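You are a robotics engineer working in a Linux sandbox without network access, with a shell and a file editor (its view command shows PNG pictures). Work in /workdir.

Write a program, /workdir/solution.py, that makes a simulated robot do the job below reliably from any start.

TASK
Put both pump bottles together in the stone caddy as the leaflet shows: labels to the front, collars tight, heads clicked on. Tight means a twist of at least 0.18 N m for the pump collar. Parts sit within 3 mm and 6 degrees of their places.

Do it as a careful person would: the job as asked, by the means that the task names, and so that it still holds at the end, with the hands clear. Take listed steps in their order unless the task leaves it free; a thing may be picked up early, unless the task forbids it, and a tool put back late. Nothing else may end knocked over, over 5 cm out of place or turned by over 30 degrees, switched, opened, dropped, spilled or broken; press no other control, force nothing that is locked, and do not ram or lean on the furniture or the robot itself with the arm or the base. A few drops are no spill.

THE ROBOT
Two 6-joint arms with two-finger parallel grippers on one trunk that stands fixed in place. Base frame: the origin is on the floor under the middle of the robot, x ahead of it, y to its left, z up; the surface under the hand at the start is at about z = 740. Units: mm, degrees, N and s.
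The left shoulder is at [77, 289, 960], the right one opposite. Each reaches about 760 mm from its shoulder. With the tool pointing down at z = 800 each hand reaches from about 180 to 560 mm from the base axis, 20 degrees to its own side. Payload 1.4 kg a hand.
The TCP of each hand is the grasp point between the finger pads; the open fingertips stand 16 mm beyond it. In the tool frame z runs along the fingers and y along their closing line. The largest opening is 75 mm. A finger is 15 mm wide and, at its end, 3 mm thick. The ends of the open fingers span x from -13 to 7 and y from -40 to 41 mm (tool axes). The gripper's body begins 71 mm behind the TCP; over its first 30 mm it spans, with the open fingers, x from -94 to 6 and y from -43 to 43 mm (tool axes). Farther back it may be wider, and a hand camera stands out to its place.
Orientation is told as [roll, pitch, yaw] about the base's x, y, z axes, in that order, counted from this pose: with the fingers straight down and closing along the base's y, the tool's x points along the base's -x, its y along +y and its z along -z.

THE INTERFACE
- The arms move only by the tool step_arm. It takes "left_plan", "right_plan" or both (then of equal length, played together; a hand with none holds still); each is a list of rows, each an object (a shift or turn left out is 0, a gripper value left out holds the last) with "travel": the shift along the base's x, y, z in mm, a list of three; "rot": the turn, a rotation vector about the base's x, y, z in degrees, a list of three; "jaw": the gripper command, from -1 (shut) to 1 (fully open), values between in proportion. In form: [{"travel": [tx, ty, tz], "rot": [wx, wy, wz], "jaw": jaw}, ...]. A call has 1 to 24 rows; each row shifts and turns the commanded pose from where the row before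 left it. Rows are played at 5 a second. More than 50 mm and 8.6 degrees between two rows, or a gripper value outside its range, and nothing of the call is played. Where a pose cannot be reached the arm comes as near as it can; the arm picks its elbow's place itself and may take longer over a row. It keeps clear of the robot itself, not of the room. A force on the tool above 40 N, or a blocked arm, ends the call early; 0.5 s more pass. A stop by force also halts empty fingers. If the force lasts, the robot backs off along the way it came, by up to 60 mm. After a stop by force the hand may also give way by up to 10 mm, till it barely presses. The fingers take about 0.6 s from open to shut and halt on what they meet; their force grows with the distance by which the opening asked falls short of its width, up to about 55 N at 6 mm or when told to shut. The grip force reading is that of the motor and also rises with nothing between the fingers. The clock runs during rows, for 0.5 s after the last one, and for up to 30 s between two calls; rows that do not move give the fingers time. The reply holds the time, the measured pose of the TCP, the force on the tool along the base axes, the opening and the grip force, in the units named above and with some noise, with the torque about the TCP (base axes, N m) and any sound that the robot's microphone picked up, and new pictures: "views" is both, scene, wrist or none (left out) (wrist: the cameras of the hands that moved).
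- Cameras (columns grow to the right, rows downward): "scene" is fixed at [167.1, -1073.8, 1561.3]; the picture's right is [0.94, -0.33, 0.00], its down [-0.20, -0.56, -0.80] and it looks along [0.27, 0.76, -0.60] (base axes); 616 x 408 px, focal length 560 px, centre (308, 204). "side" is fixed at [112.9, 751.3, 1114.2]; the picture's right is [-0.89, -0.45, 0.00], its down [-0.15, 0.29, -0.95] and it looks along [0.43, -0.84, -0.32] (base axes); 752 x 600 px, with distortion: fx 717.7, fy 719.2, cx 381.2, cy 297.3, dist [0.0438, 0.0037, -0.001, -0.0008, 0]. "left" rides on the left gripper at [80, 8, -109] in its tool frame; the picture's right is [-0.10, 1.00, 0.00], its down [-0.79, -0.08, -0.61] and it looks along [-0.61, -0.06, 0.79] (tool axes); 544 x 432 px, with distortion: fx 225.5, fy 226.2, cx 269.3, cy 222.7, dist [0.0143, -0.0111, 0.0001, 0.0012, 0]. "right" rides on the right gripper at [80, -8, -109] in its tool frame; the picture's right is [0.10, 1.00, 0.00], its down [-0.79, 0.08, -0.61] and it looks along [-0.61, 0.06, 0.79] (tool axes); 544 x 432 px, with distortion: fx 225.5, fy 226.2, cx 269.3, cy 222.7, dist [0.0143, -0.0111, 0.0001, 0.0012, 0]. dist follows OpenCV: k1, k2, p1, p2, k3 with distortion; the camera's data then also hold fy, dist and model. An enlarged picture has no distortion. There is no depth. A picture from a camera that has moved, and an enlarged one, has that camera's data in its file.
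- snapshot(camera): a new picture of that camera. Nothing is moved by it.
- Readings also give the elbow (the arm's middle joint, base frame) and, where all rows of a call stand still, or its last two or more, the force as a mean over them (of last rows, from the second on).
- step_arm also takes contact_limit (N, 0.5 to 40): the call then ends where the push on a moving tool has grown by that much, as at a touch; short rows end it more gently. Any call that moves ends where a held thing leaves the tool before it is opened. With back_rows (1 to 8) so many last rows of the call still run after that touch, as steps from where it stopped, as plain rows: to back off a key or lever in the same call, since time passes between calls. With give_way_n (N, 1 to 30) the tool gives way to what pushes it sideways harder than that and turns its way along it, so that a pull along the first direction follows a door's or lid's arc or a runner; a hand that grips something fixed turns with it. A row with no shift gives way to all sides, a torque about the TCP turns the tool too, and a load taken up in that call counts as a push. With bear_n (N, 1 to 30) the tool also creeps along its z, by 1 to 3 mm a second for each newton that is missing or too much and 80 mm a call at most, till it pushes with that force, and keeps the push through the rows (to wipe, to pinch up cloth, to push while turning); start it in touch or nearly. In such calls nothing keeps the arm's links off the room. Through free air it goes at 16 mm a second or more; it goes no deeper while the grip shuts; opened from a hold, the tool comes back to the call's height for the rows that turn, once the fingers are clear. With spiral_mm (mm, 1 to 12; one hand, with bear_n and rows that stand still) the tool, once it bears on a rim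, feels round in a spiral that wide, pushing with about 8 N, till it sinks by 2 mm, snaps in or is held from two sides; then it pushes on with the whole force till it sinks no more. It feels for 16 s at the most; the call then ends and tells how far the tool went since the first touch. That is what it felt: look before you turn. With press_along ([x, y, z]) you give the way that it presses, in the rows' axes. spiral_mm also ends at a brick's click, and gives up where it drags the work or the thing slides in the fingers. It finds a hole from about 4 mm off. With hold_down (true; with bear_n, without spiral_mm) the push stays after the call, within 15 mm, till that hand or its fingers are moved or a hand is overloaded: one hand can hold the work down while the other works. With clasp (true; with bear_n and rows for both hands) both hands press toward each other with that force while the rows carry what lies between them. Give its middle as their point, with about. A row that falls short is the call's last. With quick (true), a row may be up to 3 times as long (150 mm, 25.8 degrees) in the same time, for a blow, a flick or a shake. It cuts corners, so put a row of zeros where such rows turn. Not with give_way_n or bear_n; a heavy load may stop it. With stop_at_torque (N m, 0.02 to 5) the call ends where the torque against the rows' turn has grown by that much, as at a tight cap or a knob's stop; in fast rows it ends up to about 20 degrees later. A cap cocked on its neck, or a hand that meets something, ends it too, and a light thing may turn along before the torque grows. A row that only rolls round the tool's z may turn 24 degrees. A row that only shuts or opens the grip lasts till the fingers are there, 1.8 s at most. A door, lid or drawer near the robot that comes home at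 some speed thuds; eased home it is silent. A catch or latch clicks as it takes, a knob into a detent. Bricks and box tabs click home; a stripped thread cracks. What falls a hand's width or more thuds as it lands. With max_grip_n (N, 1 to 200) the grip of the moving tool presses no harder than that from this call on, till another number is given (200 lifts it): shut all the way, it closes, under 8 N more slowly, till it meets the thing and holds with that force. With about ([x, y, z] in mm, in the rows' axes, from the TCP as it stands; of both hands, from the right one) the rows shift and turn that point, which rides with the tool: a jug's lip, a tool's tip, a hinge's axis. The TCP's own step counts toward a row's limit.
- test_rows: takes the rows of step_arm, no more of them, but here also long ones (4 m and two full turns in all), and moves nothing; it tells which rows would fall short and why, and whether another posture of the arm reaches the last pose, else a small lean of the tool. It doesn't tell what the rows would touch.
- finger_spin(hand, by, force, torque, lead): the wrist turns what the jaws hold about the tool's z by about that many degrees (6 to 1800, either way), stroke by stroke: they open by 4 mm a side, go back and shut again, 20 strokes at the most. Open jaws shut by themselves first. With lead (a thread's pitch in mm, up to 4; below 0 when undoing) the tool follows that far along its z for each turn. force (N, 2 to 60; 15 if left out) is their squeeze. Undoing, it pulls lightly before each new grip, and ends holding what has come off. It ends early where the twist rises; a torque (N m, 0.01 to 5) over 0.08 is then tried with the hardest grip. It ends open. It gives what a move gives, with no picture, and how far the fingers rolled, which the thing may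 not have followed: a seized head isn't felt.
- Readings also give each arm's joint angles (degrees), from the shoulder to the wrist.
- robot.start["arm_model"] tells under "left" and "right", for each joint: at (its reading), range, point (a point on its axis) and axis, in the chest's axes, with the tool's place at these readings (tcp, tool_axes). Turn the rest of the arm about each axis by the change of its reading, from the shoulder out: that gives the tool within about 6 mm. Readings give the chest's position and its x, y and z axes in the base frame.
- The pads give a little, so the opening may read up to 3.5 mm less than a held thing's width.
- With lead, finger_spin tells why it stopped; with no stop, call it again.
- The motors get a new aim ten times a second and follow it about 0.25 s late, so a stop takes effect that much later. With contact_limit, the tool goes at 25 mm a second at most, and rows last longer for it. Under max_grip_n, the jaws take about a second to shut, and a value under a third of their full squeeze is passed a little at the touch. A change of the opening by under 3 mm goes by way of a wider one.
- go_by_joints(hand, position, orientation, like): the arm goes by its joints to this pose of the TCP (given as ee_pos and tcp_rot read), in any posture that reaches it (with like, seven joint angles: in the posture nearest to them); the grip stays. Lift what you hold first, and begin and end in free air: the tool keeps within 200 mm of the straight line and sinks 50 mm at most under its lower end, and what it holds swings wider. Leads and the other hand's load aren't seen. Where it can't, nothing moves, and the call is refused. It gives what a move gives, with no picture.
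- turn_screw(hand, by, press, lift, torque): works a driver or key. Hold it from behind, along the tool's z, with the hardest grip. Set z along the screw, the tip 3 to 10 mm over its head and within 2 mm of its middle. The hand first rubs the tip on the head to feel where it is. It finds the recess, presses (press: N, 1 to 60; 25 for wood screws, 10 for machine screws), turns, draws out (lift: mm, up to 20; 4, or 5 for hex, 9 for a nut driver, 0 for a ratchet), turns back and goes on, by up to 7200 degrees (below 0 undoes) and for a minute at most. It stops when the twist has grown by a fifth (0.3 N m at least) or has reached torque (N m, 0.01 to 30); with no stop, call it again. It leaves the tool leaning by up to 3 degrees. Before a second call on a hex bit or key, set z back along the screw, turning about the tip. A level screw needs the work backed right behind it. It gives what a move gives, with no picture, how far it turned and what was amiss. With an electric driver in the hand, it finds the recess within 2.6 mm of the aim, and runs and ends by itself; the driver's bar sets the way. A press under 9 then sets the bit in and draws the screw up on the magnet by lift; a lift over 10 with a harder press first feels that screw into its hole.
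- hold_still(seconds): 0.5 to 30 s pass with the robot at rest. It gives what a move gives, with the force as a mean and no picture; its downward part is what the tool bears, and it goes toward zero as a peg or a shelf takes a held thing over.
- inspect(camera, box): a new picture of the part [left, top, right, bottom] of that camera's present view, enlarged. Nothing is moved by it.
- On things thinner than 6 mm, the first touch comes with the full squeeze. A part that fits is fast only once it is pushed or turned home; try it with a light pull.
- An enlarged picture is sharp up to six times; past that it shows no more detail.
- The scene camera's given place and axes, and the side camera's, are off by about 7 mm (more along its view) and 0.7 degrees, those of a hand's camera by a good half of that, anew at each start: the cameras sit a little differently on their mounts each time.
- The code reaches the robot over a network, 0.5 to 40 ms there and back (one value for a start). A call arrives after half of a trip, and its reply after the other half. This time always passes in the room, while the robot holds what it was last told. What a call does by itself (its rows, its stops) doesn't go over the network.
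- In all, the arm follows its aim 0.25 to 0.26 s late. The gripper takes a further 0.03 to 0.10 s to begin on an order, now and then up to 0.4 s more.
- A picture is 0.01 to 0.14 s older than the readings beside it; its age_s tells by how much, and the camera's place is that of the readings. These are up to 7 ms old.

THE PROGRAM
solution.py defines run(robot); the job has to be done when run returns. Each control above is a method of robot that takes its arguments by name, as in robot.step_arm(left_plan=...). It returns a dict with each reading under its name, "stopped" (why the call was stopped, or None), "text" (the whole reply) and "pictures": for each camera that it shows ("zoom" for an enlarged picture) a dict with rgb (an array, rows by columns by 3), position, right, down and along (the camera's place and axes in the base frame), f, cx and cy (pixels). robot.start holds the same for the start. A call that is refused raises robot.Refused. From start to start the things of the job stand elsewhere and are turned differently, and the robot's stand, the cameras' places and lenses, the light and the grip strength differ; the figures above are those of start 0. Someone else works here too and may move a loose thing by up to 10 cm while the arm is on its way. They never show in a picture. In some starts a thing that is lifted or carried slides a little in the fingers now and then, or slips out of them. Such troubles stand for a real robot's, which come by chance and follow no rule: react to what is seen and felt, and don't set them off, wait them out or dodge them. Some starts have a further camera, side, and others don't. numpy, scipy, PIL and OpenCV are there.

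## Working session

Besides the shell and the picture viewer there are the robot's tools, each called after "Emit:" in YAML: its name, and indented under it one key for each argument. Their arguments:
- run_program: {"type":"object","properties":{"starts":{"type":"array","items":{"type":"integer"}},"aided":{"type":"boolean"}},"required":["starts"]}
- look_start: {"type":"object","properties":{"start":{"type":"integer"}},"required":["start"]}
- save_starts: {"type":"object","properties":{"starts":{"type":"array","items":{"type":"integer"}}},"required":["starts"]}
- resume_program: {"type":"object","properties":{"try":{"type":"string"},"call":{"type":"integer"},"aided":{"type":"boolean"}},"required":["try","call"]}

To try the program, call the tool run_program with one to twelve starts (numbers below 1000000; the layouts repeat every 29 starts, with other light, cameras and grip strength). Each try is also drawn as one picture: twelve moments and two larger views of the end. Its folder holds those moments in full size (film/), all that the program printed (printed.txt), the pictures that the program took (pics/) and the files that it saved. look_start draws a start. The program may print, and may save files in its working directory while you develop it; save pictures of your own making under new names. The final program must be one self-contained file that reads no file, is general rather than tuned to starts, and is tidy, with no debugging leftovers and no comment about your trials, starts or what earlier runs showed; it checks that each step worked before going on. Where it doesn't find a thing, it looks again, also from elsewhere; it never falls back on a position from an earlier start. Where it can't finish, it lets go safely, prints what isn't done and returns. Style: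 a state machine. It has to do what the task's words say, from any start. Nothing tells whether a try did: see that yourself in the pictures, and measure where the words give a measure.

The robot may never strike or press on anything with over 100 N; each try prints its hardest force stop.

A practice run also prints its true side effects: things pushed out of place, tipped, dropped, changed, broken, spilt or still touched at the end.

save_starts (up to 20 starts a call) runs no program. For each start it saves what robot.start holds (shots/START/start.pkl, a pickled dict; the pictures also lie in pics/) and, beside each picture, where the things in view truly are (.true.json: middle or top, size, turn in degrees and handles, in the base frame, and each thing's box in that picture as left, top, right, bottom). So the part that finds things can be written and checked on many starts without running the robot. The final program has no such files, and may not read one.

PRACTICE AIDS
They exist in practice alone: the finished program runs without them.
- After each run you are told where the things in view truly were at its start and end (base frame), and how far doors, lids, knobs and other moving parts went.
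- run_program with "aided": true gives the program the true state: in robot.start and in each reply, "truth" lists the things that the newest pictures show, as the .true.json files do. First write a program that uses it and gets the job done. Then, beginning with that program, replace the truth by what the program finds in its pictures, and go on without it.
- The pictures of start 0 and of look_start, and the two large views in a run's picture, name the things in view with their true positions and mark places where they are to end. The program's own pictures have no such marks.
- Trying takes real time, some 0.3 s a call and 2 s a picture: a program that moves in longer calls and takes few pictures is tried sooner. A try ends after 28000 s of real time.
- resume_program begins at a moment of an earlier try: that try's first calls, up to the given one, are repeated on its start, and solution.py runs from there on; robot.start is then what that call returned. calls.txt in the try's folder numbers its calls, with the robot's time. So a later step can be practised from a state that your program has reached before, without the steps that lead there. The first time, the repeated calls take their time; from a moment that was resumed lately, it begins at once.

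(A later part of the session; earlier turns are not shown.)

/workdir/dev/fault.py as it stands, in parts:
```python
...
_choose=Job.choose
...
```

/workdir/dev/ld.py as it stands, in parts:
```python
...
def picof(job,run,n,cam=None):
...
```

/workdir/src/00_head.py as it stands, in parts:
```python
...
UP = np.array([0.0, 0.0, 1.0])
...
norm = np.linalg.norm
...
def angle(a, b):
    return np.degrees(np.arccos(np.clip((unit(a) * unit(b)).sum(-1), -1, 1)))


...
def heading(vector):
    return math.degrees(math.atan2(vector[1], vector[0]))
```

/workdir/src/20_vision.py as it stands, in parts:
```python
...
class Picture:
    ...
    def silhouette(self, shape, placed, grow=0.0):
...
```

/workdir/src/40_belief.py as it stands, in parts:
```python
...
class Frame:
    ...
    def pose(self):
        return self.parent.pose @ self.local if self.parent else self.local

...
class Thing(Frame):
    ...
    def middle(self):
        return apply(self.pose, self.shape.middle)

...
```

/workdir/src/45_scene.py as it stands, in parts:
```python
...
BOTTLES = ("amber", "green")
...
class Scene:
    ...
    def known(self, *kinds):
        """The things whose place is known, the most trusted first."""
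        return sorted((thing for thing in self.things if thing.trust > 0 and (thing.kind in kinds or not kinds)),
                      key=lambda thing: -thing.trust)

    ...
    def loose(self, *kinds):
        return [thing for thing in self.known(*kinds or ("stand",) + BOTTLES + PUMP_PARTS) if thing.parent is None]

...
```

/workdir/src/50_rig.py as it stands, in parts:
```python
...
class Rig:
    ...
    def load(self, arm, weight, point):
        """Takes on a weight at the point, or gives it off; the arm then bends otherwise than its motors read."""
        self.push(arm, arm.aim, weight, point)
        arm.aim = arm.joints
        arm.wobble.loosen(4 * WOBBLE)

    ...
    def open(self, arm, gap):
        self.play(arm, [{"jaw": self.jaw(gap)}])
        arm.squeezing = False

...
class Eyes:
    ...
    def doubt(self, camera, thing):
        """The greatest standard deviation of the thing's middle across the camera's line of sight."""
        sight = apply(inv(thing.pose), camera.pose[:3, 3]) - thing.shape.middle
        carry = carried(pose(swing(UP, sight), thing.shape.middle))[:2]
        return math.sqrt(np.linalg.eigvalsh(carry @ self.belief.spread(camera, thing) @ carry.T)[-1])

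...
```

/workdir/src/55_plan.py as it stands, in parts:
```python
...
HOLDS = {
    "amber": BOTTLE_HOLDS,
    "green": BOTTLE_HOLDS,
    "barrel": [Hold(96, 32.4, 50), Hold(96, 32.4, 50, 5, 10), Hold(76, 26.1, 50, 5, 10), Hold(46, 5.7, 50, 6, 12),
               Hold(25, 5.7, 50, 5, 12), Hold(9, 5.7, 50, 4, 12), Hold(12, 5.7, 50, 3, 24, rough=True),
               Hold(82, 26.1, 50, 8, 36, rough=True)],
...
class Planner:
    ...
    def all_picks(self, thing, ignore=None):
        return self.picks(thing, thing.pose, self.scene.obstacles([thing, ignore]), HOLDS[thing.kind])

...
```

```bash
cd /workdir && cat src/50_rig.py
```

```text
# ---------------------------------------------------------------------------- moving and looking

ROW_TRAVEL, ROW_TURN, MAX_ROWS = 45.0, 8.2, 24
GREATEST_LAG = 11.0


class Setback(Exception):
    """A step did not go as planned."""


class Rig:
    """Talks to the robot, and keeps the scene up to date with its replies.

    Snapped tells whether a snap has been heard since the fingers last closed.
    """

    def __init__(self, robot, scene):
        self.robot, self.scene, self.reply, self.snapped = robot, scene, robot.start, False

    @property
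    def fell_short(self):
        return "out of reach" in self.reply["text"]

    def take(self, reply):
        self.reply = reply
        self.snapped |= "snap" in str(reply.get("heard"))
        for arm in self.scene.arms:
            arm.follow(arm.reading(reply))
            arm.gap = reply[arm.name + "_finger_gap"]

    def play(self, arm, rows, **options):
        """Plays the rows as far as the arm can follow them; returns why they were stopped, or None."""
        for first in range(0, len(rows), MAX_ROWS):
            self.take(self.robot.step_arm(**{arm.name + "_plan": rows[first:first + MAX_ROWS]}, **options))
            if self.reply["stopped"]:
                arm.aim = arm.joints
            if self.reply["stopped"] or self.fell_short:
                break
        return self.reply["stopped"]

    def relax(self, arm):
        """Aims the arm at where it stands, so that it no longer strains against anything."""
        joints = arm.joints.clip(LOWEST + 1, HIGHEST - 1)
        tool = arm.shoulder @ forward(joints) @ inv(TOOL_DOWN)
        with contextlib.suppress(self.robot.Refused):
            self.take(self.robot.go_by_joints(
                hand=arm.name, position=tool[:3, 3].tolist(), like=list(self.reply[arm.name + "_joint angles"]),
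                orientation=Rotation.from_matrix(tool[:3, :3]).as_euler("xyz", degrees=True).tolist()))
            arm.aim = joints

    @staticmethod
    def rows(postures, pace):
        """Rows along straight lines in joint space, starting and ending gently."""
        postures = np.array(postures)
        knots = np.arange(len(postures))

        def steps(at):
            tools = forward(np.stack([np.interp(at, knots, joint) for joint in postures.T], 1))
            return np.diff(tools[:, :3, 3], axis=0), rotvec(tools[1:] @ inv(tools[:-1]))

        fine = np.linspace(0, knots[-1], 20 * knots[-1] + 1)
        travel, turn = steps(fine)
        time = np.r_[0, np.maximum(norm(travel, axis=1) / ROW_TRAVEL, norm(turn, axis=1) / ROW_TURN).cumsum()] / pace
        shares = np.ones(1) if time[-1] < 0.5 else np.r_[0.5, np.ones(math.ceil(time[-1]) - 1), 0.5]
        travel, turn = steps(np.interp(np.r_[0, shares.cumsum()] / shares.sum() * time[-1], time, fine))
        return [{"travel": a.tolist(), "rot": b.tolist()} for a, b in zip(travel, turn)]

    def drive(self, arm, postures, pace=1.0, gap=None, touching=False, **options):
        """Moves the aim through the postures. In free air, where the arm comes to rest shows where it is aiming."""
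        rows = self.rows([arm.aim, *postures], pace)
        if gap is not None:
            rows[0]["jaw"] = self.jaw(gap)
        arm.aim = postures[-1]
        stopped = self.play(arm, rows, **options)
        if stopped and not (touching and options):
            raise Setback(f"the {arm.name} arm was stopped: {stopped}")
        if arm.held and arm.gap < EMPTY_GAP:
            raise Setback(f"the {arm.held.kind} has slipped from the fingers")
        if arm.lag() > GREATEST_LAG and not touching:
            raise Setback(f"the {arm.name} hand was held back")
        if self.fell_short:
            self.relax(arm)
        elif not touching:
            arm.aim = arm.aim + 0.4 * (arm.joints - arm.aim)
        return stopped

    def trace(self, arm, tools, force):
        """Moves the aim through tool poses that lie close together, one in each row, bearing down more and more."""
        postures = np.vstack([arm.aim, arm.joints_for(np.array(tools))])
        give = yielding(arm.joints, -force, apply(inv(arm.base.pose), arm.held.middle))
        postures += np.linspace(0, give, len(postures))
        arm.aim = postures[-1]
        stopped = self.play(arm, [row for pair in zip(postures, postures[1:]) for row in self.rows(pair, 1.0)])
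        if stopped:
            raise Setback(f"the {arm.name} arm was stopped: {stopped}")

    def push(self, arm, joints, force, point):
        """Aims so far past a posture that the hand pushes upwards with this force at the point, and in no other way."""
        self.drive(arm, [joints + yielding(joints, force, apply(inv(arm.base.pose), point))], 0.1, touching=True)

    def load(self, arm, weight, point):
        """Takes on a weight at the point, or gives it off; the arm then bends otherwise than its motors read."""
        self.push(arm, arm.aim, weight, point)
        arm.aim = arm.joints
        arm.wobble.loosen(4 * WOBBLE)

    @staticmethod
    def line(arm, goal):
        """Postures that take the tool straight to the goal."""
        start = arm.tool_at(arm.aim)
        step = unscrew(inv(start) @ goal)
        parts = np.linspace(0, 1, 2 + int(norm(step) / 12))[1:]
        return arm.joints_for(np.array([start @ screw(part * step) for part in parts]))

    def glide(self, arm, goal, pace=0.35, **options):
        postures = self.line(arm, goal)
        if arm.leeway(postures).min() < -2:
            raise Setback(f"the {arm.name} arm does not reach")
        return self.drive(arm, postures, pace, **options)

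    def settle(self, arm, goal, tries=4):
        """Glides to the goal, and makes up for what the joints' friction holds back."""
        for _ in range(tries):
            if norm(unscrew(inv(arm.tool.pose) @ goal)) > 1.0:
                self.glide(arm, goal)

    def rise(self, arm, height, pace=0.4):
        """Upwards into free air, as far as the arm reaches."""
        postures = self.line(arm, aloft(arm.tool.pose, height))
        postures = postures[np.minimum.accumulate(arm.leeway(postures)) > min(-0.5, arm.leeway(arm.joints))]
        if len(postures):
            self.drive(arm, postures, pace, touching=True)
            if arm.lag() > GREATEST_LAG:
                self.relax(arm)
            arm.aim = arm.joints

    @staticmethod
    def jaw(gap):
        return float(np.clip(2 * gap / FULL_GAP - 1, -1, 1))

    def grip(self, arm, force):
        arm.squeezing, self.snapped = True, False
        self.play(arm, [{"jaw": -1.0}], max_grip_n=force)

    def open(self, arm, gap):
        self.play(arm, [{"jaw": self.jaw(gap)}])
        arm.squeezing = False

    def picture(self, camera, points=None, margin=0.0):
        """A new picture, enlarged around the points if any are given; None if they are out of view."""
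        if points is None:
            data = self.robot.snapshot(camera=camera.name)["pictures"][camera.name]
        else:
            local = apply(inv(camera.pose), points)
            local = local[local[:, 2] > 30]
            if not len(local):
                return None
            pixels = camera.f * local[:, :2] / local[:, 2:] + camera.centre
            low, high = np.maximum(pixels.min(0), 0), np.minimum(pixels.max(0), camera.size)
            if (high <= low).any():
                return None
            wanted = high - low + 2 * margin * camera.f / local[:, 2].mean()
            size = camera.size * np.clip((wanted / camera.size).max(), 1 / 6, 1)
            corner = np.clip((low + high - size) / 2, 0, camera.size - size)
            frame = np.round(np.r_[corner, corner + size]).astype(int).tolist()
            data = self.robot.inspect(camera=camera.name, box=frame)["pictures"]["zoom"]
        for arm in self.scene.arms:
            if camera is arm.camera:
                arm.follow(camera_pose(data) @ inv(arm.mount))
        return Picture(camera, data)


def verdict(verdicts):
    """True if any picture shows the thing, else False if any shows that it is not there, else None."""
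    return max(verdicts, key=[None, False, True].index, default=None)


class Eyes:
    """Measures where things are whose place is roughly known."""

    def __init__(self, rig, scene):
        self.rig, self.scene, self.belief = rig, scene, scene.belief

    def fit(self, picture, frame, shape, hidden):
        placed = self.belief.between(picture.camera, frame)[0]
        middle = apply(placed, shape.middle)
        along_view = carried(inv(pose(swing(UP, middle), middle)) @ placed)
        across, deep = 0.1 + 0.0002 * norm(middle), 0.006 * norm(middle)
        floor = along_view @ variances((across, across, deep, 0.5, 0.5, 0.2)) @ along_view.T
        fit = Fit(picture, shape, placed, self.belief.spread(picture.camera, frame) + floor, hidden).best()
        fit.absorb = lambda: self.belief.absorb(picture.camera, frame, fit.step, fit.information, floor)
        return fit

    def find_fingers(self, arm, picture):
        """Learns how the camera sits on its hand from the outline of the fingers."""
        shape = Shape(finger_pieces(-1, arm.gap) + finger_pieces(1, arm.gap), DARK)
        mount = arm.camera.local
        fit = self.fit(picture, arm.tool, shape,
                       lambda points, _: GRIPPER_SHAPE.hides(mount[:3, 3], apply(mount, points)))
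        if fit.match > 0.55:
            fit.absorb()
        return fit.match > 0.55

    def trial(self, picture, thing):
        hidden = self.scene.occlusion(picture.camera, thing.kind, thing.middle, [thing])
        return self.fit(picture, thing, thing.shape, hidden)

    def find_spout(self, picture, head, fit):
        """The round body of a head fits at any turn, so the head is turned to where its spout is clearly seen."""
        if fit.share < 0.5 or not 0.4 < fit.match < 0.93 or fit.spout() > 0.12:
            return fit
        best = max(fit.spun(), key=Fit.spout)
        if best.spout() < max(fit.spout(), 0) + 0.08 or best.match < max(fit.match + 0.06, 0.8):
            return fit
        head.turn_frame(best.phase + best.step[5])
        head.loosen((0, 0, 0, 0, 0, 5))
        return self.trial(picture, head)

    def sight(self, picture, thing):
        """True if the thing is seen about where it should be, False if it is not, None if the picture does not tell."""
        fit = self.trial(picture, thing)
        if thing.kind == "head" and not any(thing is arm.held for arm in self.scene.arms):
            fit = self.find_spout(picture, thing, fit)
        doubt = self.doubt(picture.camera, thing)
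        if fit.share < 0.2:
            if fit.share > 0.08 and fit.match > 0.8 and fit.surprise < 6 and doubt < 2:
                fit.absorb()
            return None
        if fit.match < 0.45 or fit.surprise > 30:
            return False
        if fit.match < (thing.shape.sure if doubt < 8.5 else thing.shape.clear):
            return None
        fit.absorb()
        return True

    def doubt(self, camera, thing):
        """The greatest standard deviation of the thing's middle across the camera's line of sight."""
        sight = apply(inv(thing.pose), camera.pose[:3, 3]) - thing.shape.middle
        carry = carried(pose(swing(UP, sight), thing.shape.middle))[:2]
        return math.sqrt(np.linalg.eigvalsh(carry @ self.belief.spread(camera, thing) @ carry.T)[-1])

    def in_view(self, camera, thing):
        """The points of the thing's outline that the camera should see, and their share of the whole."""
        placed = inv(camera.pose) @ thing.pose
        points, _, outer = thing.shape.contour(inv(placed)[:3, 3], 80)
        local = apply(placed, points[outer])
        pixels = camera.f * local[:, :2] / np.maximum(local[:, 2:], 1) + camera.centre
        seen = (local[:, 2] > 30) & (pixels > 0).all(1) & (pixels < camera.size).all(1)
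        seen[seen] = ~self.scene.occlusion(camera, thing.kind, thing.middle, [thing])(local[seen])
        return apply(camera.pose, local[seen]), seen.sum() / max(len(seen), 1)

    def close_up(self, camera, things, least=0.15):
        """An enlarged picture of those of the things of which enough is in view, or None."""
        views = [(thing, *self.in_view(camera, thing)) for thing in things]
        shown = [(thing, points) for thing, points, share in views if share > least]
        if not shown:
            return None
        return self.rig.picture(camera, np.vstack([points for _, points in shown]),
                                5 + 3 * max(self.doubt(camera, thing) for thing, _ in shown))

    def look(self, camera, *things, also=()):
        """One enlarged picture of the things, with a verdict on each; the others are measured if they show."""
        picture = self.close_up(camera, things)
        if not picture:
            return [None] * len(things)
        for thing in also:
            self.sight(picture, thing)
        return [self.sight(picture, thing) for thing in things]

    def seek(self, arm, thing):
        """The verdict of a hand's camera on a thing; a loose one that is not seen at once is sought farther afield."""
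        seen = self.look(arm.camera, thing)[0]
        if seen is False and not thing.parent:
            arm.wobble.loosen(6 * WOBBLE)
            thing.unsettle((7, 7, 0, 0, 0, 3))
            return bool(self.look(arm.camera, thing)[0])
        return seen

    def gauge(self, cameras, thing, socket, heights, guides):
        """Puts a part at that of the heights in the socket at which it is seen best, and gives the verdict on it.

        The first height is the one that is expected. The guides are things nearby that show where the socket is.
        Against a picture that shows the place empty, only a clear sight counts.
        """
        turn = spin(Z, heading((inv(socket.pose) @ thing.pose)[:3, X]))
        span = np.vstack([apply(socket.pose @ shift(z=z), thing.shape.points) for z in heights])
        span = span[span[:, 2] > span[:, 2].max() - 130]
        pictures = list(filter(None, (self.rig.picture(camera, span, 10) for camera in cameras)))
        for picture, guide in itertools.product(pictures, guides):
            self.sight(picture, guide)

        def evidence(height):
            thing.put(socket, shift(z=height) @ turn, (0.7, 0.7, 1.3, 1.5, 1.5, 3))
            fits = [self.trial(picture, thing) for picture in pictures]
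            return 0.2 * (height == heights[0]) + sum(fit.match - thing.shape.sure + 0.05 - 0.01 * fit.surprise
                                                      for fit in fits if fit.share > 0.2)

        if evidence(heights[0]) < 0.6:
            evidence(max(heights, key=evidence))
        verdicts = [self.sight(picture, thing) for picture in pictures]
        if False not in verdicts:
            return verdict(verdicts)
        return any(self.trial(picture, thing).match > thing.shape.clear
                   for picture in itertools.compress(pictures, verdicts))

    def find_held(self, arm):
        """Measures how the held thing sits in the fingers, where it may have slid or swung; False if it is gone."""
        thing, pad = arm.held, shift(*PAD)
        thing.loosen((1.5, 0.3, 1.5, 0.5, 4, 0.5), arm.tool.pose @ pad)
        seen = self.look(arm.camera, thing)[0]
        if seen:
            return True
        thing.loosen((5, 1, 5, 4, 8, 4), arm.tool.pose @ pad)
        believed = thing.local
        swung = {degrees: pad @ spin(Y, degrees) @ inv(pad) @ believed for degrees in range(-105, 106, 15)}
        picture = self.rig.picture(arm.camera, np.vstack([apply(arm.tool.pose @ local, thing.shape.points)
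                                                          for local in swung.values()]), 10)

        def match(degrees):
            thing.local = swung[degrees]
            fit = self.trial(picture, thing)
            return fit.match * min(fit.share / 0.4, 1) - abs(degrees) / 1000 - 0.1 * bool(degrees)

        if picture and match(max(swung, key=match)) > 0.6 and self.sight(picture, thing):
            return True
        thing.local = believed
        return seen is None
```

```bash
cd /workdir && cat > tmp/s.py <<'E'
from dev.ld import *
run='045_start1021'
job=load(run+'/st/114_choose.pkl')
ims=[]
calls=[(int(l.split()[0]),l) for l in open(f'runs/{run}/calls.txt') if 'snapshot' in l][:8]
print(calls)
for n,l in calls[:6]:
    cam=None
    for a in job.scene.arms:
        if a.name in l: cam=a.camera
    p=picof(job,run,n,cam)
    im=p.rgb[...,::-1].copy()
    lf=job.finder.leaflet
    m=p.silhouette(lf.shape,lf.pose,4+3*lf.shape.rough).astype(np.uint8)
    cs,_=cv2.findContours(m,cv2.RETR_LIST,cv2.CHAIN_APPROX_NONE);cv2.drawContours(im,cs,-1,(0,0,255),1)
    ims.append(cv2.resize(im,(600,440)))
cv2.imwrite('tmp/a.png',np.vstack([np.hstack(ims[:3]),np.hstack(ims[3:])]))
print(lf.pose, lf.shape.rough)
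E
export OMP_NUM_THREADS=1 OPENBLAS_NUM_THREADS=1; python -m tmp.s
```

```text
[(3, '3 2.9 s snapshot\n'), (4, '4 2.9 s snapshot\n'), (33, '33 16.6 s snapshot\n'), (50, '50 22.8 s snapshot\n'), (60, '60 30.1 s snapshot\n'), (66, '66 35.3 s snapshot\n'), (70, '70 41.6 s snapshot\n'), (76, '76 49.1 s snapshot\n')]
[[  0.07   0.86   0.5  770.  ]
 [ -1.     0.06   0.03  -6.  ]
 [  0.    -0.5    0.87 740.  ]
 [  0.     0.     0.     1.  ]] 2.0
```

View /workdir/tmp/a.png

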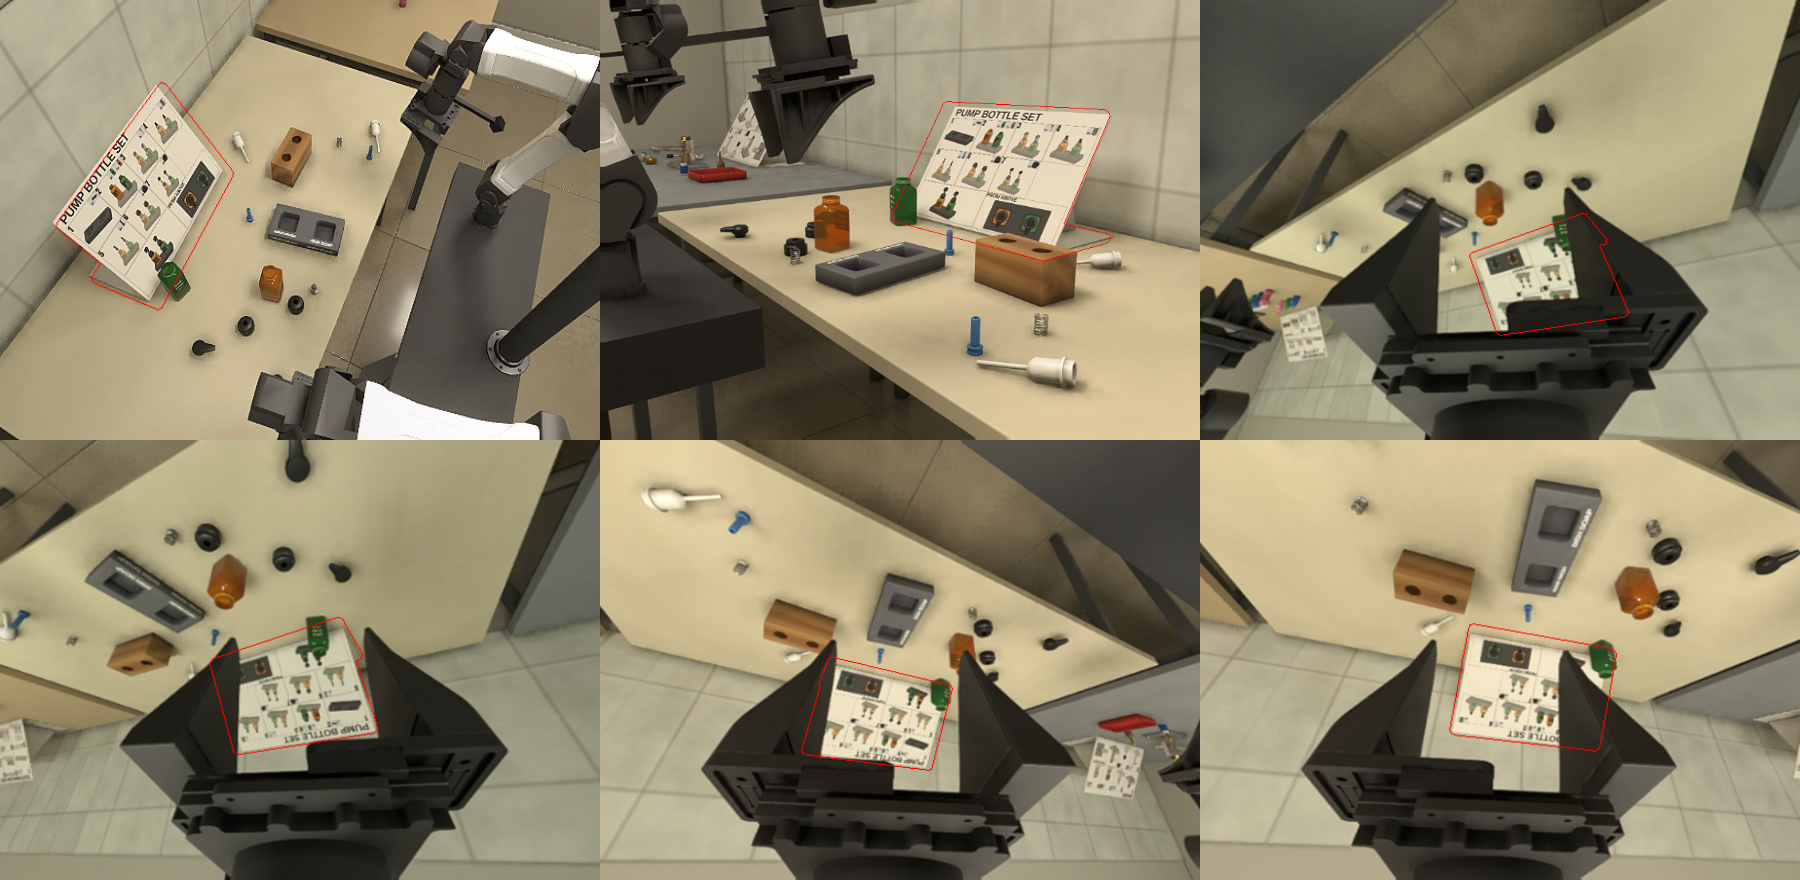

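```bash
cd /workdir && cat > tmp/s.py <<'E'
from dev.ld import *
import glob
for run in ('045_start1018','045_start1019'):
    fs=sorted(glob.glob(f'runs/{run}/st/*_choose.pkl'),key=lambda f:int(f.split('/')[-1].split('_')[0]))
    job=load(fs[-1][5:])
    print(run,fs[-1],{k:len(v) for k,v in job.stacks.items()})
    for t in job.scene.known():
        print(' ',t.kind,t.middle.round(),'tilt',round(float(angle(t.pose[:3,2],UP))),'axis',heading(t.pose[:3,2]).round(),'yaw',heading(t.pose[:3,0]).round(),'trust',t.trust,'doubt',[round(job.eyes.doubt(c,t),1) for c in job.scene.fixed_cameras+[a.camera for a in job.scene.arms]],'r',round(t.shape.radius), t.fronts)
E
export OMP_NUM_THREADS=1 OPENBLAS_NUM_THREADS=1; python -m tmp.s; cat src/10_shapes.py | sed -n 120,242p
```

```text
045_start1018 runs/045_start1018/st/309_choose.pkl {'amber': 0, 'green': 1}

def ring(radius, z, count=40):
    turn = np.arange(count) * 2 * math.pi / count
    return np.c_[radius * np.cos(turn), radius * np.sin(turn), np.full(count, float(z))]


def lathe(*profile):
    return np.vstack([ring(radius, z) for radius, z in profile])


def oblong(half_x, half_y, corner, z, x=0.0, y=0.0):
    """A level rectangle with rounded corners."""
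    points = []
    for quarter, (sx, sy) in enumerate(((1, 1), (-1, 1), (-1, -1), (1, -1))):
        for turn in np.radians([0, 45, 90]) + quarter * math.pi / 2:
            points.append([x + sx * (half_x - corner) + corner * math.cos(turn),
                           y + sy * (half_y - corner) + corner * math.sin(turn), z])
    return np.array(points)


def box(xs, ys, zs):
    return np.array(list(itertools.product(xs, ys, zs)), float)


def spout(*sections):
    """Upright sections (y, half width, half height, middle height) along the y axis."""
    return np.vstack([oblong(wide, high, 0.55 * high, y, y=z)[:, [0, 2, 1]] for y, wide, high, z in sections])


def bottle_shape(tint):
    body = np.vstack([oblong(25, 25, 6.8, 0), oblong(25, 25, 6.8, 81), ring(16.6, 94.7)])
    return Shape([body, lathe((16.6, 93.7), (17, 99.3), (16.55, 108))], tint, [ring(13.6, 108)], rough=0.25, either=0.5)


def finger_pieces(side, gap):
    """One finger as its own hand's camera sees it, in the tool frame."""
    sections = [box(xs, side * (gap / 2 + np.array(ys)), [z]) for z, xs, ys in (
        (16, (-5, 4), (0, 2.2)), (14, (-7.5, 6), (0, 2.7)), (-11.9, (-31, 6), (0.8, 7)), (-53, (-68, 6), (3, 23.7)))]
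    return [np.vstack(sections[:3]), np.vstack(sections[2:])]


DARK = (-0.45, -0.45, -0.1)
POCKET_X = {"amber": -52.0, "green": 52.0}
FINGER_SHAPES = {side: Shape(finger_pieces(side, 0), DARK) for side in (-1, 1)}
GRIPPER_SHAPE = Shape([box((-94, 6), (-60, 60), (-92, -53)), box((-74, -14), (-30, 30), (-190, -90))], DARK)
CAMERA_SHAPE = Shape([box((62, 112), (-32, 32), (-145, -92)), box((-14, 70), (-14, 14), (-134, -106))], DARK)
SHAPES = {
    "leaflet": Shape([box((-210, 210), (-1, 1), (0, 307)), apply(spin(X, 30), box((-210, 210), (0, 193), (0, 3)))],
                     (0.4, 0.4, 0.4), rough=2.0),
    "caddy": Shape([np.vstack([oblong(100 - bevel, 47.9 - bevel, 2.5, z) for bevel, z in ((0, 0), (0, 30), (1, 31))])],
                   DARK, [oblong(99.5, 47.4, 2.5, 30.6)] + [oblong(28.3, 28.3, 6, 31, x) for x in POCKET_X.values()],
                   rough=0.3, shade=5),
    "stand": Shape([box((-70, 70), (-35, 35), (0, 76))], (0.6, -0.4, -0.8),
                   [ring(13.8, 76) + [x, 0, 0] for x in (-35, 35)], rough=0.5),
    "amber": bottle_shape((0.6, -0.4, -0.6)),
    "green": bottle_shape((-1, 1.2, -0.6)),
    "barrel": Shape([lathe((2.05, 0), (2.85, 0.8), (2.85, 57)), lathe((3.8, 56.2), (13.05, 64.1), (13.05, 95)),
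                     lathe((16.2, 94), (16.2, 97)), lathe((13.2, 96), (13.2, 106))], (-1.2, -1.2, 2.8),
                    [ring(10.2, 106), ring(13.2, 106), ring(16.2, 94), ring(16.2, 97)], either=0.8),
    "spring": Coil(),
    "piston": Shape([lathe((9.67, 0), (9.67, 2.2)), lathe((8.8, 1), (8.8, 9)),
                     lathe((8.8, 7), (9.65, 8.5), (9.65, 9.5)), lathe((5.6, 8.5), (5.6, 47), (4.7, 48))],
                    (-0.7, 0, 0.7), [ring(3, 48)]),
    "collar": Shape([lathe((20.5, 0), (20.7, 18.3), (17.45, 21.5)), lathe((17.07, 20.5), (17.07, 27.2), (14.84, 29.3))],
                    DARK, [ring(6.1, 29.3)], rough=0.2),
    "head": Head(),
}

# The ways in which a thing can rest, as the direction in it that then points down. It is laid out in the first.
UPRIGHT, UPSIDE_DOWN, ON_SIDE = (0, 0, -1), (0, 1e-6, 1), (1, 0, 0)
RESTS = {
    "caddy": [UPRIGHT],
    "stand": [UPRIGHT],
    "amber": [UPRIGHT, ON_SIDE],
    "green": [UPRIGHT, ON_SIDE],
    "barrel": [(0, -0.995, -0.105), UPSIDE_DOWN],
    "spring": [UPRIGHT, ON_SIDE],
    "piston": [UPRIGHT, (0.994, 0, 0.107)],
    "collar": [UPRIGHT, ON_SIDE, (0.926, 0, 0.377), UPSIDE_DOWN],
    "head": [UPRIGHT, (0, -0.477, -0.878), (0.833, -0.338, -0.438), (-0.833, -0.338, -0.438),
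             (0.945, -0.326, 0), (-0.945, -0.326, 0), UPSIDE_DOWN],
}
ROLL_STEPS = {"amber": 90, "green": 90, "head": 360}


def resting(kind, attitude, place, level=TABLE):
    """The pose of a thing that rests in this attitude, with its middle over the place."""
    shape, attitude = SHAPES[kind], pose(attitude)
    lowest = apply(attitude, shape.points)[:, 2].min()
    return shift(*(place[:2] - apply(attitude, shape.middle)[:2]), level - lowest) @ attitude


# For keeping clear, a thing is a few blocks with rounded corners along its own z axis.
Block = namedtuple("Block", "half_x half_y corner foot top y", defaults=[0.0])


def post(radius, foot, top):
    return Block(radius, radius, radius, foot, top)


def block_distance(points, block):
    dx = abs(points[..., 0]) - block.half_x + block.corner
    dy = abs(points[..., 1] - block.y) - block.half_y + block.corner
    flat = np.hypot(np.maximum(dx, 0), np.maximum(dy, 0)) + np.minimum(np.maximum(dx, dy), 0) - block.corner
    high = abs(points[..., 2] - (block.foot + block.top) / 2) - (block.top - block.foot) / 2
    return np.hypot(np.maximum(flat, 0), np.maximum(high, 0)) + np.minimum(np.maximum(flat, high), 0)


BOTTLE_BLOCKS = [Block(25, 25, 7, 0, 88), post(17, 88, 108)]
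BLOCKS = {
    "leaflet": [Block(214, 4, 0, 0, 310)],
    "caddy": [Block(100, 48, 2, 0, 31)],
    "stand": [Block(70, 17.5, 0, 0, 76, y) for y in (-17.5, 17.5)],
    "amber": BOTTLE_BLOCKS,
    "green": BOTTLE_BLOCKS,
    "barrel": [post(3, 0, 60), post(16.2, 94, 97), post(13.2, 60, 106)],
    "spring": [post(8.4, 0, 26)],
    "piston": [post(9.7, 0, 10), post(5.6, 10, 48)],
    "collar": [post(20.7, 0, 29.3)],
    "head": [post(17, 0, 25), Block(8, 13, 4, 14, 24, -25)],
}

Traceback (most recent call last):
  File "/workdir/tmp/s.py", line 8, in <module>
    print(' ',t.kind,t.middle.round(),'tilt',round(float(angle(t.pose[:3,2],UP))),'axis',heading(t.pose[:3,2]).round(),'yaw',heading(t.pose[:3,0]).round(),'trust',t.trust,'doubt',[round(job.eyes.doubt(c,t),1) for c in job.scene.fixed_cameras+[a.camera for a in job.scene.arms]],'r',round(t.shape.radius), t.fronts)
                                                                                         ^^^^^^^^^^^^^^^^^^^^^^^^^^^
AttributeError: 'float' object has no attribute 'round'
```

```bash
cd /workdir && sed -i 's/heading(t.pose\[:3,2\]).round()/round(heading(t.pose[:3,2]))/; s/heading(t.pose\[:3,0\]).round()/round(heading(t.pose[:3,0]))/' tmp/s.py && cat >> tmp/s.py <<'E'
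    for b in job.scene.loose(*BOTTLES):
        print('picks',b.kind,[(p.arm.name,HOLDS[b.kind].index(p.hold),p.costs.min().round(1)) for p in job.planner.all_picks(b)])
        for o in job.scene.known():
            if o is not b and norm(o.middle-b.middle)<300:
                print('  without',o.kind,o.middle.round(),[(p.arm.name,HOLDS[b.kind].index(p.hold),p.costs.min().round(1)) for p in job.planner.all_picks(b,o)])
E
export OMP_NUM_THREADS=1 OPENBLAS_NUM_THREADS=1; python -m tmp.s
```

```text
045_start1018 runs/045_start1018/st/309_choose.pkl {'amber': 0, 'green': 1}
  leaflet [804. -22. 832.] tilt 30 axis -4 yaw -94 trust 3 doubt [2.9, 3.0, 5.0, 3.9] r 273 [0]
  caddy [ 440. -164.  756.] tilt 0 axis -41 yaw -100 trust 3 doubt [0.3, 0.3, 3.3, 1.9] r 111 [0]
  stand [ 577. -366.  778.] tilt 0 axis 137 yaw 90 trust 3 doubt [0.3, 0.3, 4.4, 1.5] r 87 [0]
  amber [ 605. -173.  765.] tilt 90 axis -15 yaw 68 trust 3 doubt [0.4, 0.3, 3.6, 1.6] r 63 [0]
  green [ 431. -215.  802.] tilt 0 axis -51 yaw -100 trust 3 doubt [0.4, 0.3, 3.4, 1.8] r 63 [0]
  barrel [ 547. -244.  752.] tilt 84 axis -170 yaw -80 trust 3 doubt [0.3, 0.3, 3.8, 1.6] r 55 [0]
  barrel [ 357. -463.  752.] tilt 84 axis -73 yaw 17 trust 3 doubt [0.3, 0.4, 4.7, 2.3] r 55 [0]
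  collar [427.  70. 755.] tilt 0 axis 89 yaw 48 trust 3 doubt [0.3, 0.2, 2.3, 3.1] r 25 [0]
  collar [477.  -1. 755.] tilt 0 axis -38 yaw 32 trust 3 doubt [1.4, 1.3, 2.9, 2.5] r 25 [0]
  head [355. 213. 752.] tilt 0 axis 8 yaw -81 trust 3 doubt [0.3, 0.2, 1.9, 4.2] r 29 [0]
  head [331. 100. 752.] tilt 0 axis 28 yaw -51 trust 3 doubt [0.3, 0.2, 2.1, 3.5] r 29 [0]
  piston [ 351. -345.  764.] tilt 0 axis 62 yaw 60 trust 3 doubt [0.3, 0.3, 4.1, 2.0] r 26 [0]
  piston [ 561. -579.  764.] tilt 0 axis 107 yaw 58 trust 3 doubt [0.3, 0.3, 5.5, 2.5] r 26 [0]
  spring [ 401. -343.  753.] tilt 0 axis 179 yaw 12 trust 3 doubt [0.4, 0.4, 4.1, 1.9] r 15 [0]
  spring [ 295. -450.  753.] tilt 0 axis 123 yaw 59 trust 3 doubt [0.8, 0.6, 4.6, 2.5] r 15 [0]
  stand [558. 103. 778.] tilt 0 axis -76 yaw 79 trust 1 doubt [8.3, 8.5, 10.1, 8.1] r 87 [0]
picks amber []
  without leaflet [804. -22. 832.] [('right', 0, np.float64(3.8)), ('right', 1, np.float64(4.6)), ('right', 2, np.float64(8.5))]
  without caddy [ 440. -164.  756.] []
  without stand [ 577. -366.  778.] []
  without green [ 431. -215.  802.] []
  without barrel [ 547. -244.  752.] []
  without collar [477.  -1. 755.] []
  without spring [ 401. -343.  753.] []
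  without stand [558. 103. 778.] []
045_start1019 runs/045_start1019/st/267_choose.pkl {'amber': 1, 'green': 0}
  leaflet [918. 142. 832.] tilt 30 axis 4 yaw -86 trust 3 doubt [3.2, 3.4, 3.2, 5.5] r 273 [0]
  caddy [583.  39. 756.] tilt 0 axis 86 yaw 10 trust 3 doubt [0.2, 0.2, 1.6, 3.1] r 111 [0]
  stand [ 625. -211.  778.] tilt 0 axis -178 yaw 90 trust 3 doubt [0.3, 0.2, 2.6, 2.8] r 87 [0]
  green [617. -31. 765.] tilt 90 axis 12 yaw 67 trust 3 doubt [0.3, 0.3, 1.8, 3.0] r 63 [90, 180]
  amber [532.  30. 802.] tilt 0 axis 74 yaw 10 trust 3 doubt [0.1, 0.1, 1.7, 2.9] r 63 [0]
  collar [489. 218. 755.] tilt 0 axis -21 yaw 60 trust 3 doubt [0.2, 0.2, 1.5, 3.6] r 25 [0]
  collar [408. 157. 755.] tilt 0 axis 1 yaw 28 trust 3 doubt [0.2, 0.2, 1.7, 3.3] r 25 [0]
  head [547. 301. 752.] tilt 0 axis -22 yaw -126 trust 3 doubt [0.3, 0.3, 1.3, 4.1] r 29 [0]
  head [425. 361. 752.] tilt 0 axis -16 yaw -111 trust 3 doubt [0.3, 0.3, 1.7, 4.2] r 29 [0]
  piston [ 416. -148.  764.] tilt 0 axis 4 yaw 69 trust 3 doubt [0.3, 0.2, 2.5, 2.2] r 26 [0]
  piston [ 572. -386.  764.] tilt 0 axis -12 yaw 20 trust 3 doubt [0.3, 0.2, 3.4, 2.7] r 26 [0]
  spring [399.  15. 753.] tilt 0 axis 53 yaw 1 trust 3 doubt [0.5, 0.5, 2.1, 2.7] r 15 [0]
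  spring [447.  -3. 753.] tilt 0 axis -105 yaw 42 trust 3 doubt [0.4, 0.4, 2.0, 2.7] r 15 [0]
  barrel [ 576. -145.  752.] tilt 84 axis -124 yaw -34 trust 3 doubt [0.4, 0.2, 2.3, 2.7] r 55 [0]
picks green []
  without caddy [583.  39. 756.] [('right', 2, np.float64(8.3))]
  without stand [ 625. -211.  778.] []
  without amber [532.  30. 802.] []
  without collar [489. 218. 755.] []
  without collar [408. 157. 755.] []
  without piston [ 416. -148.  764.] []
  without spring [399.  15. 753.] []
  without spring [447.  -3. 753.] []
  without barrel [ 576. -145.  752.] []
```

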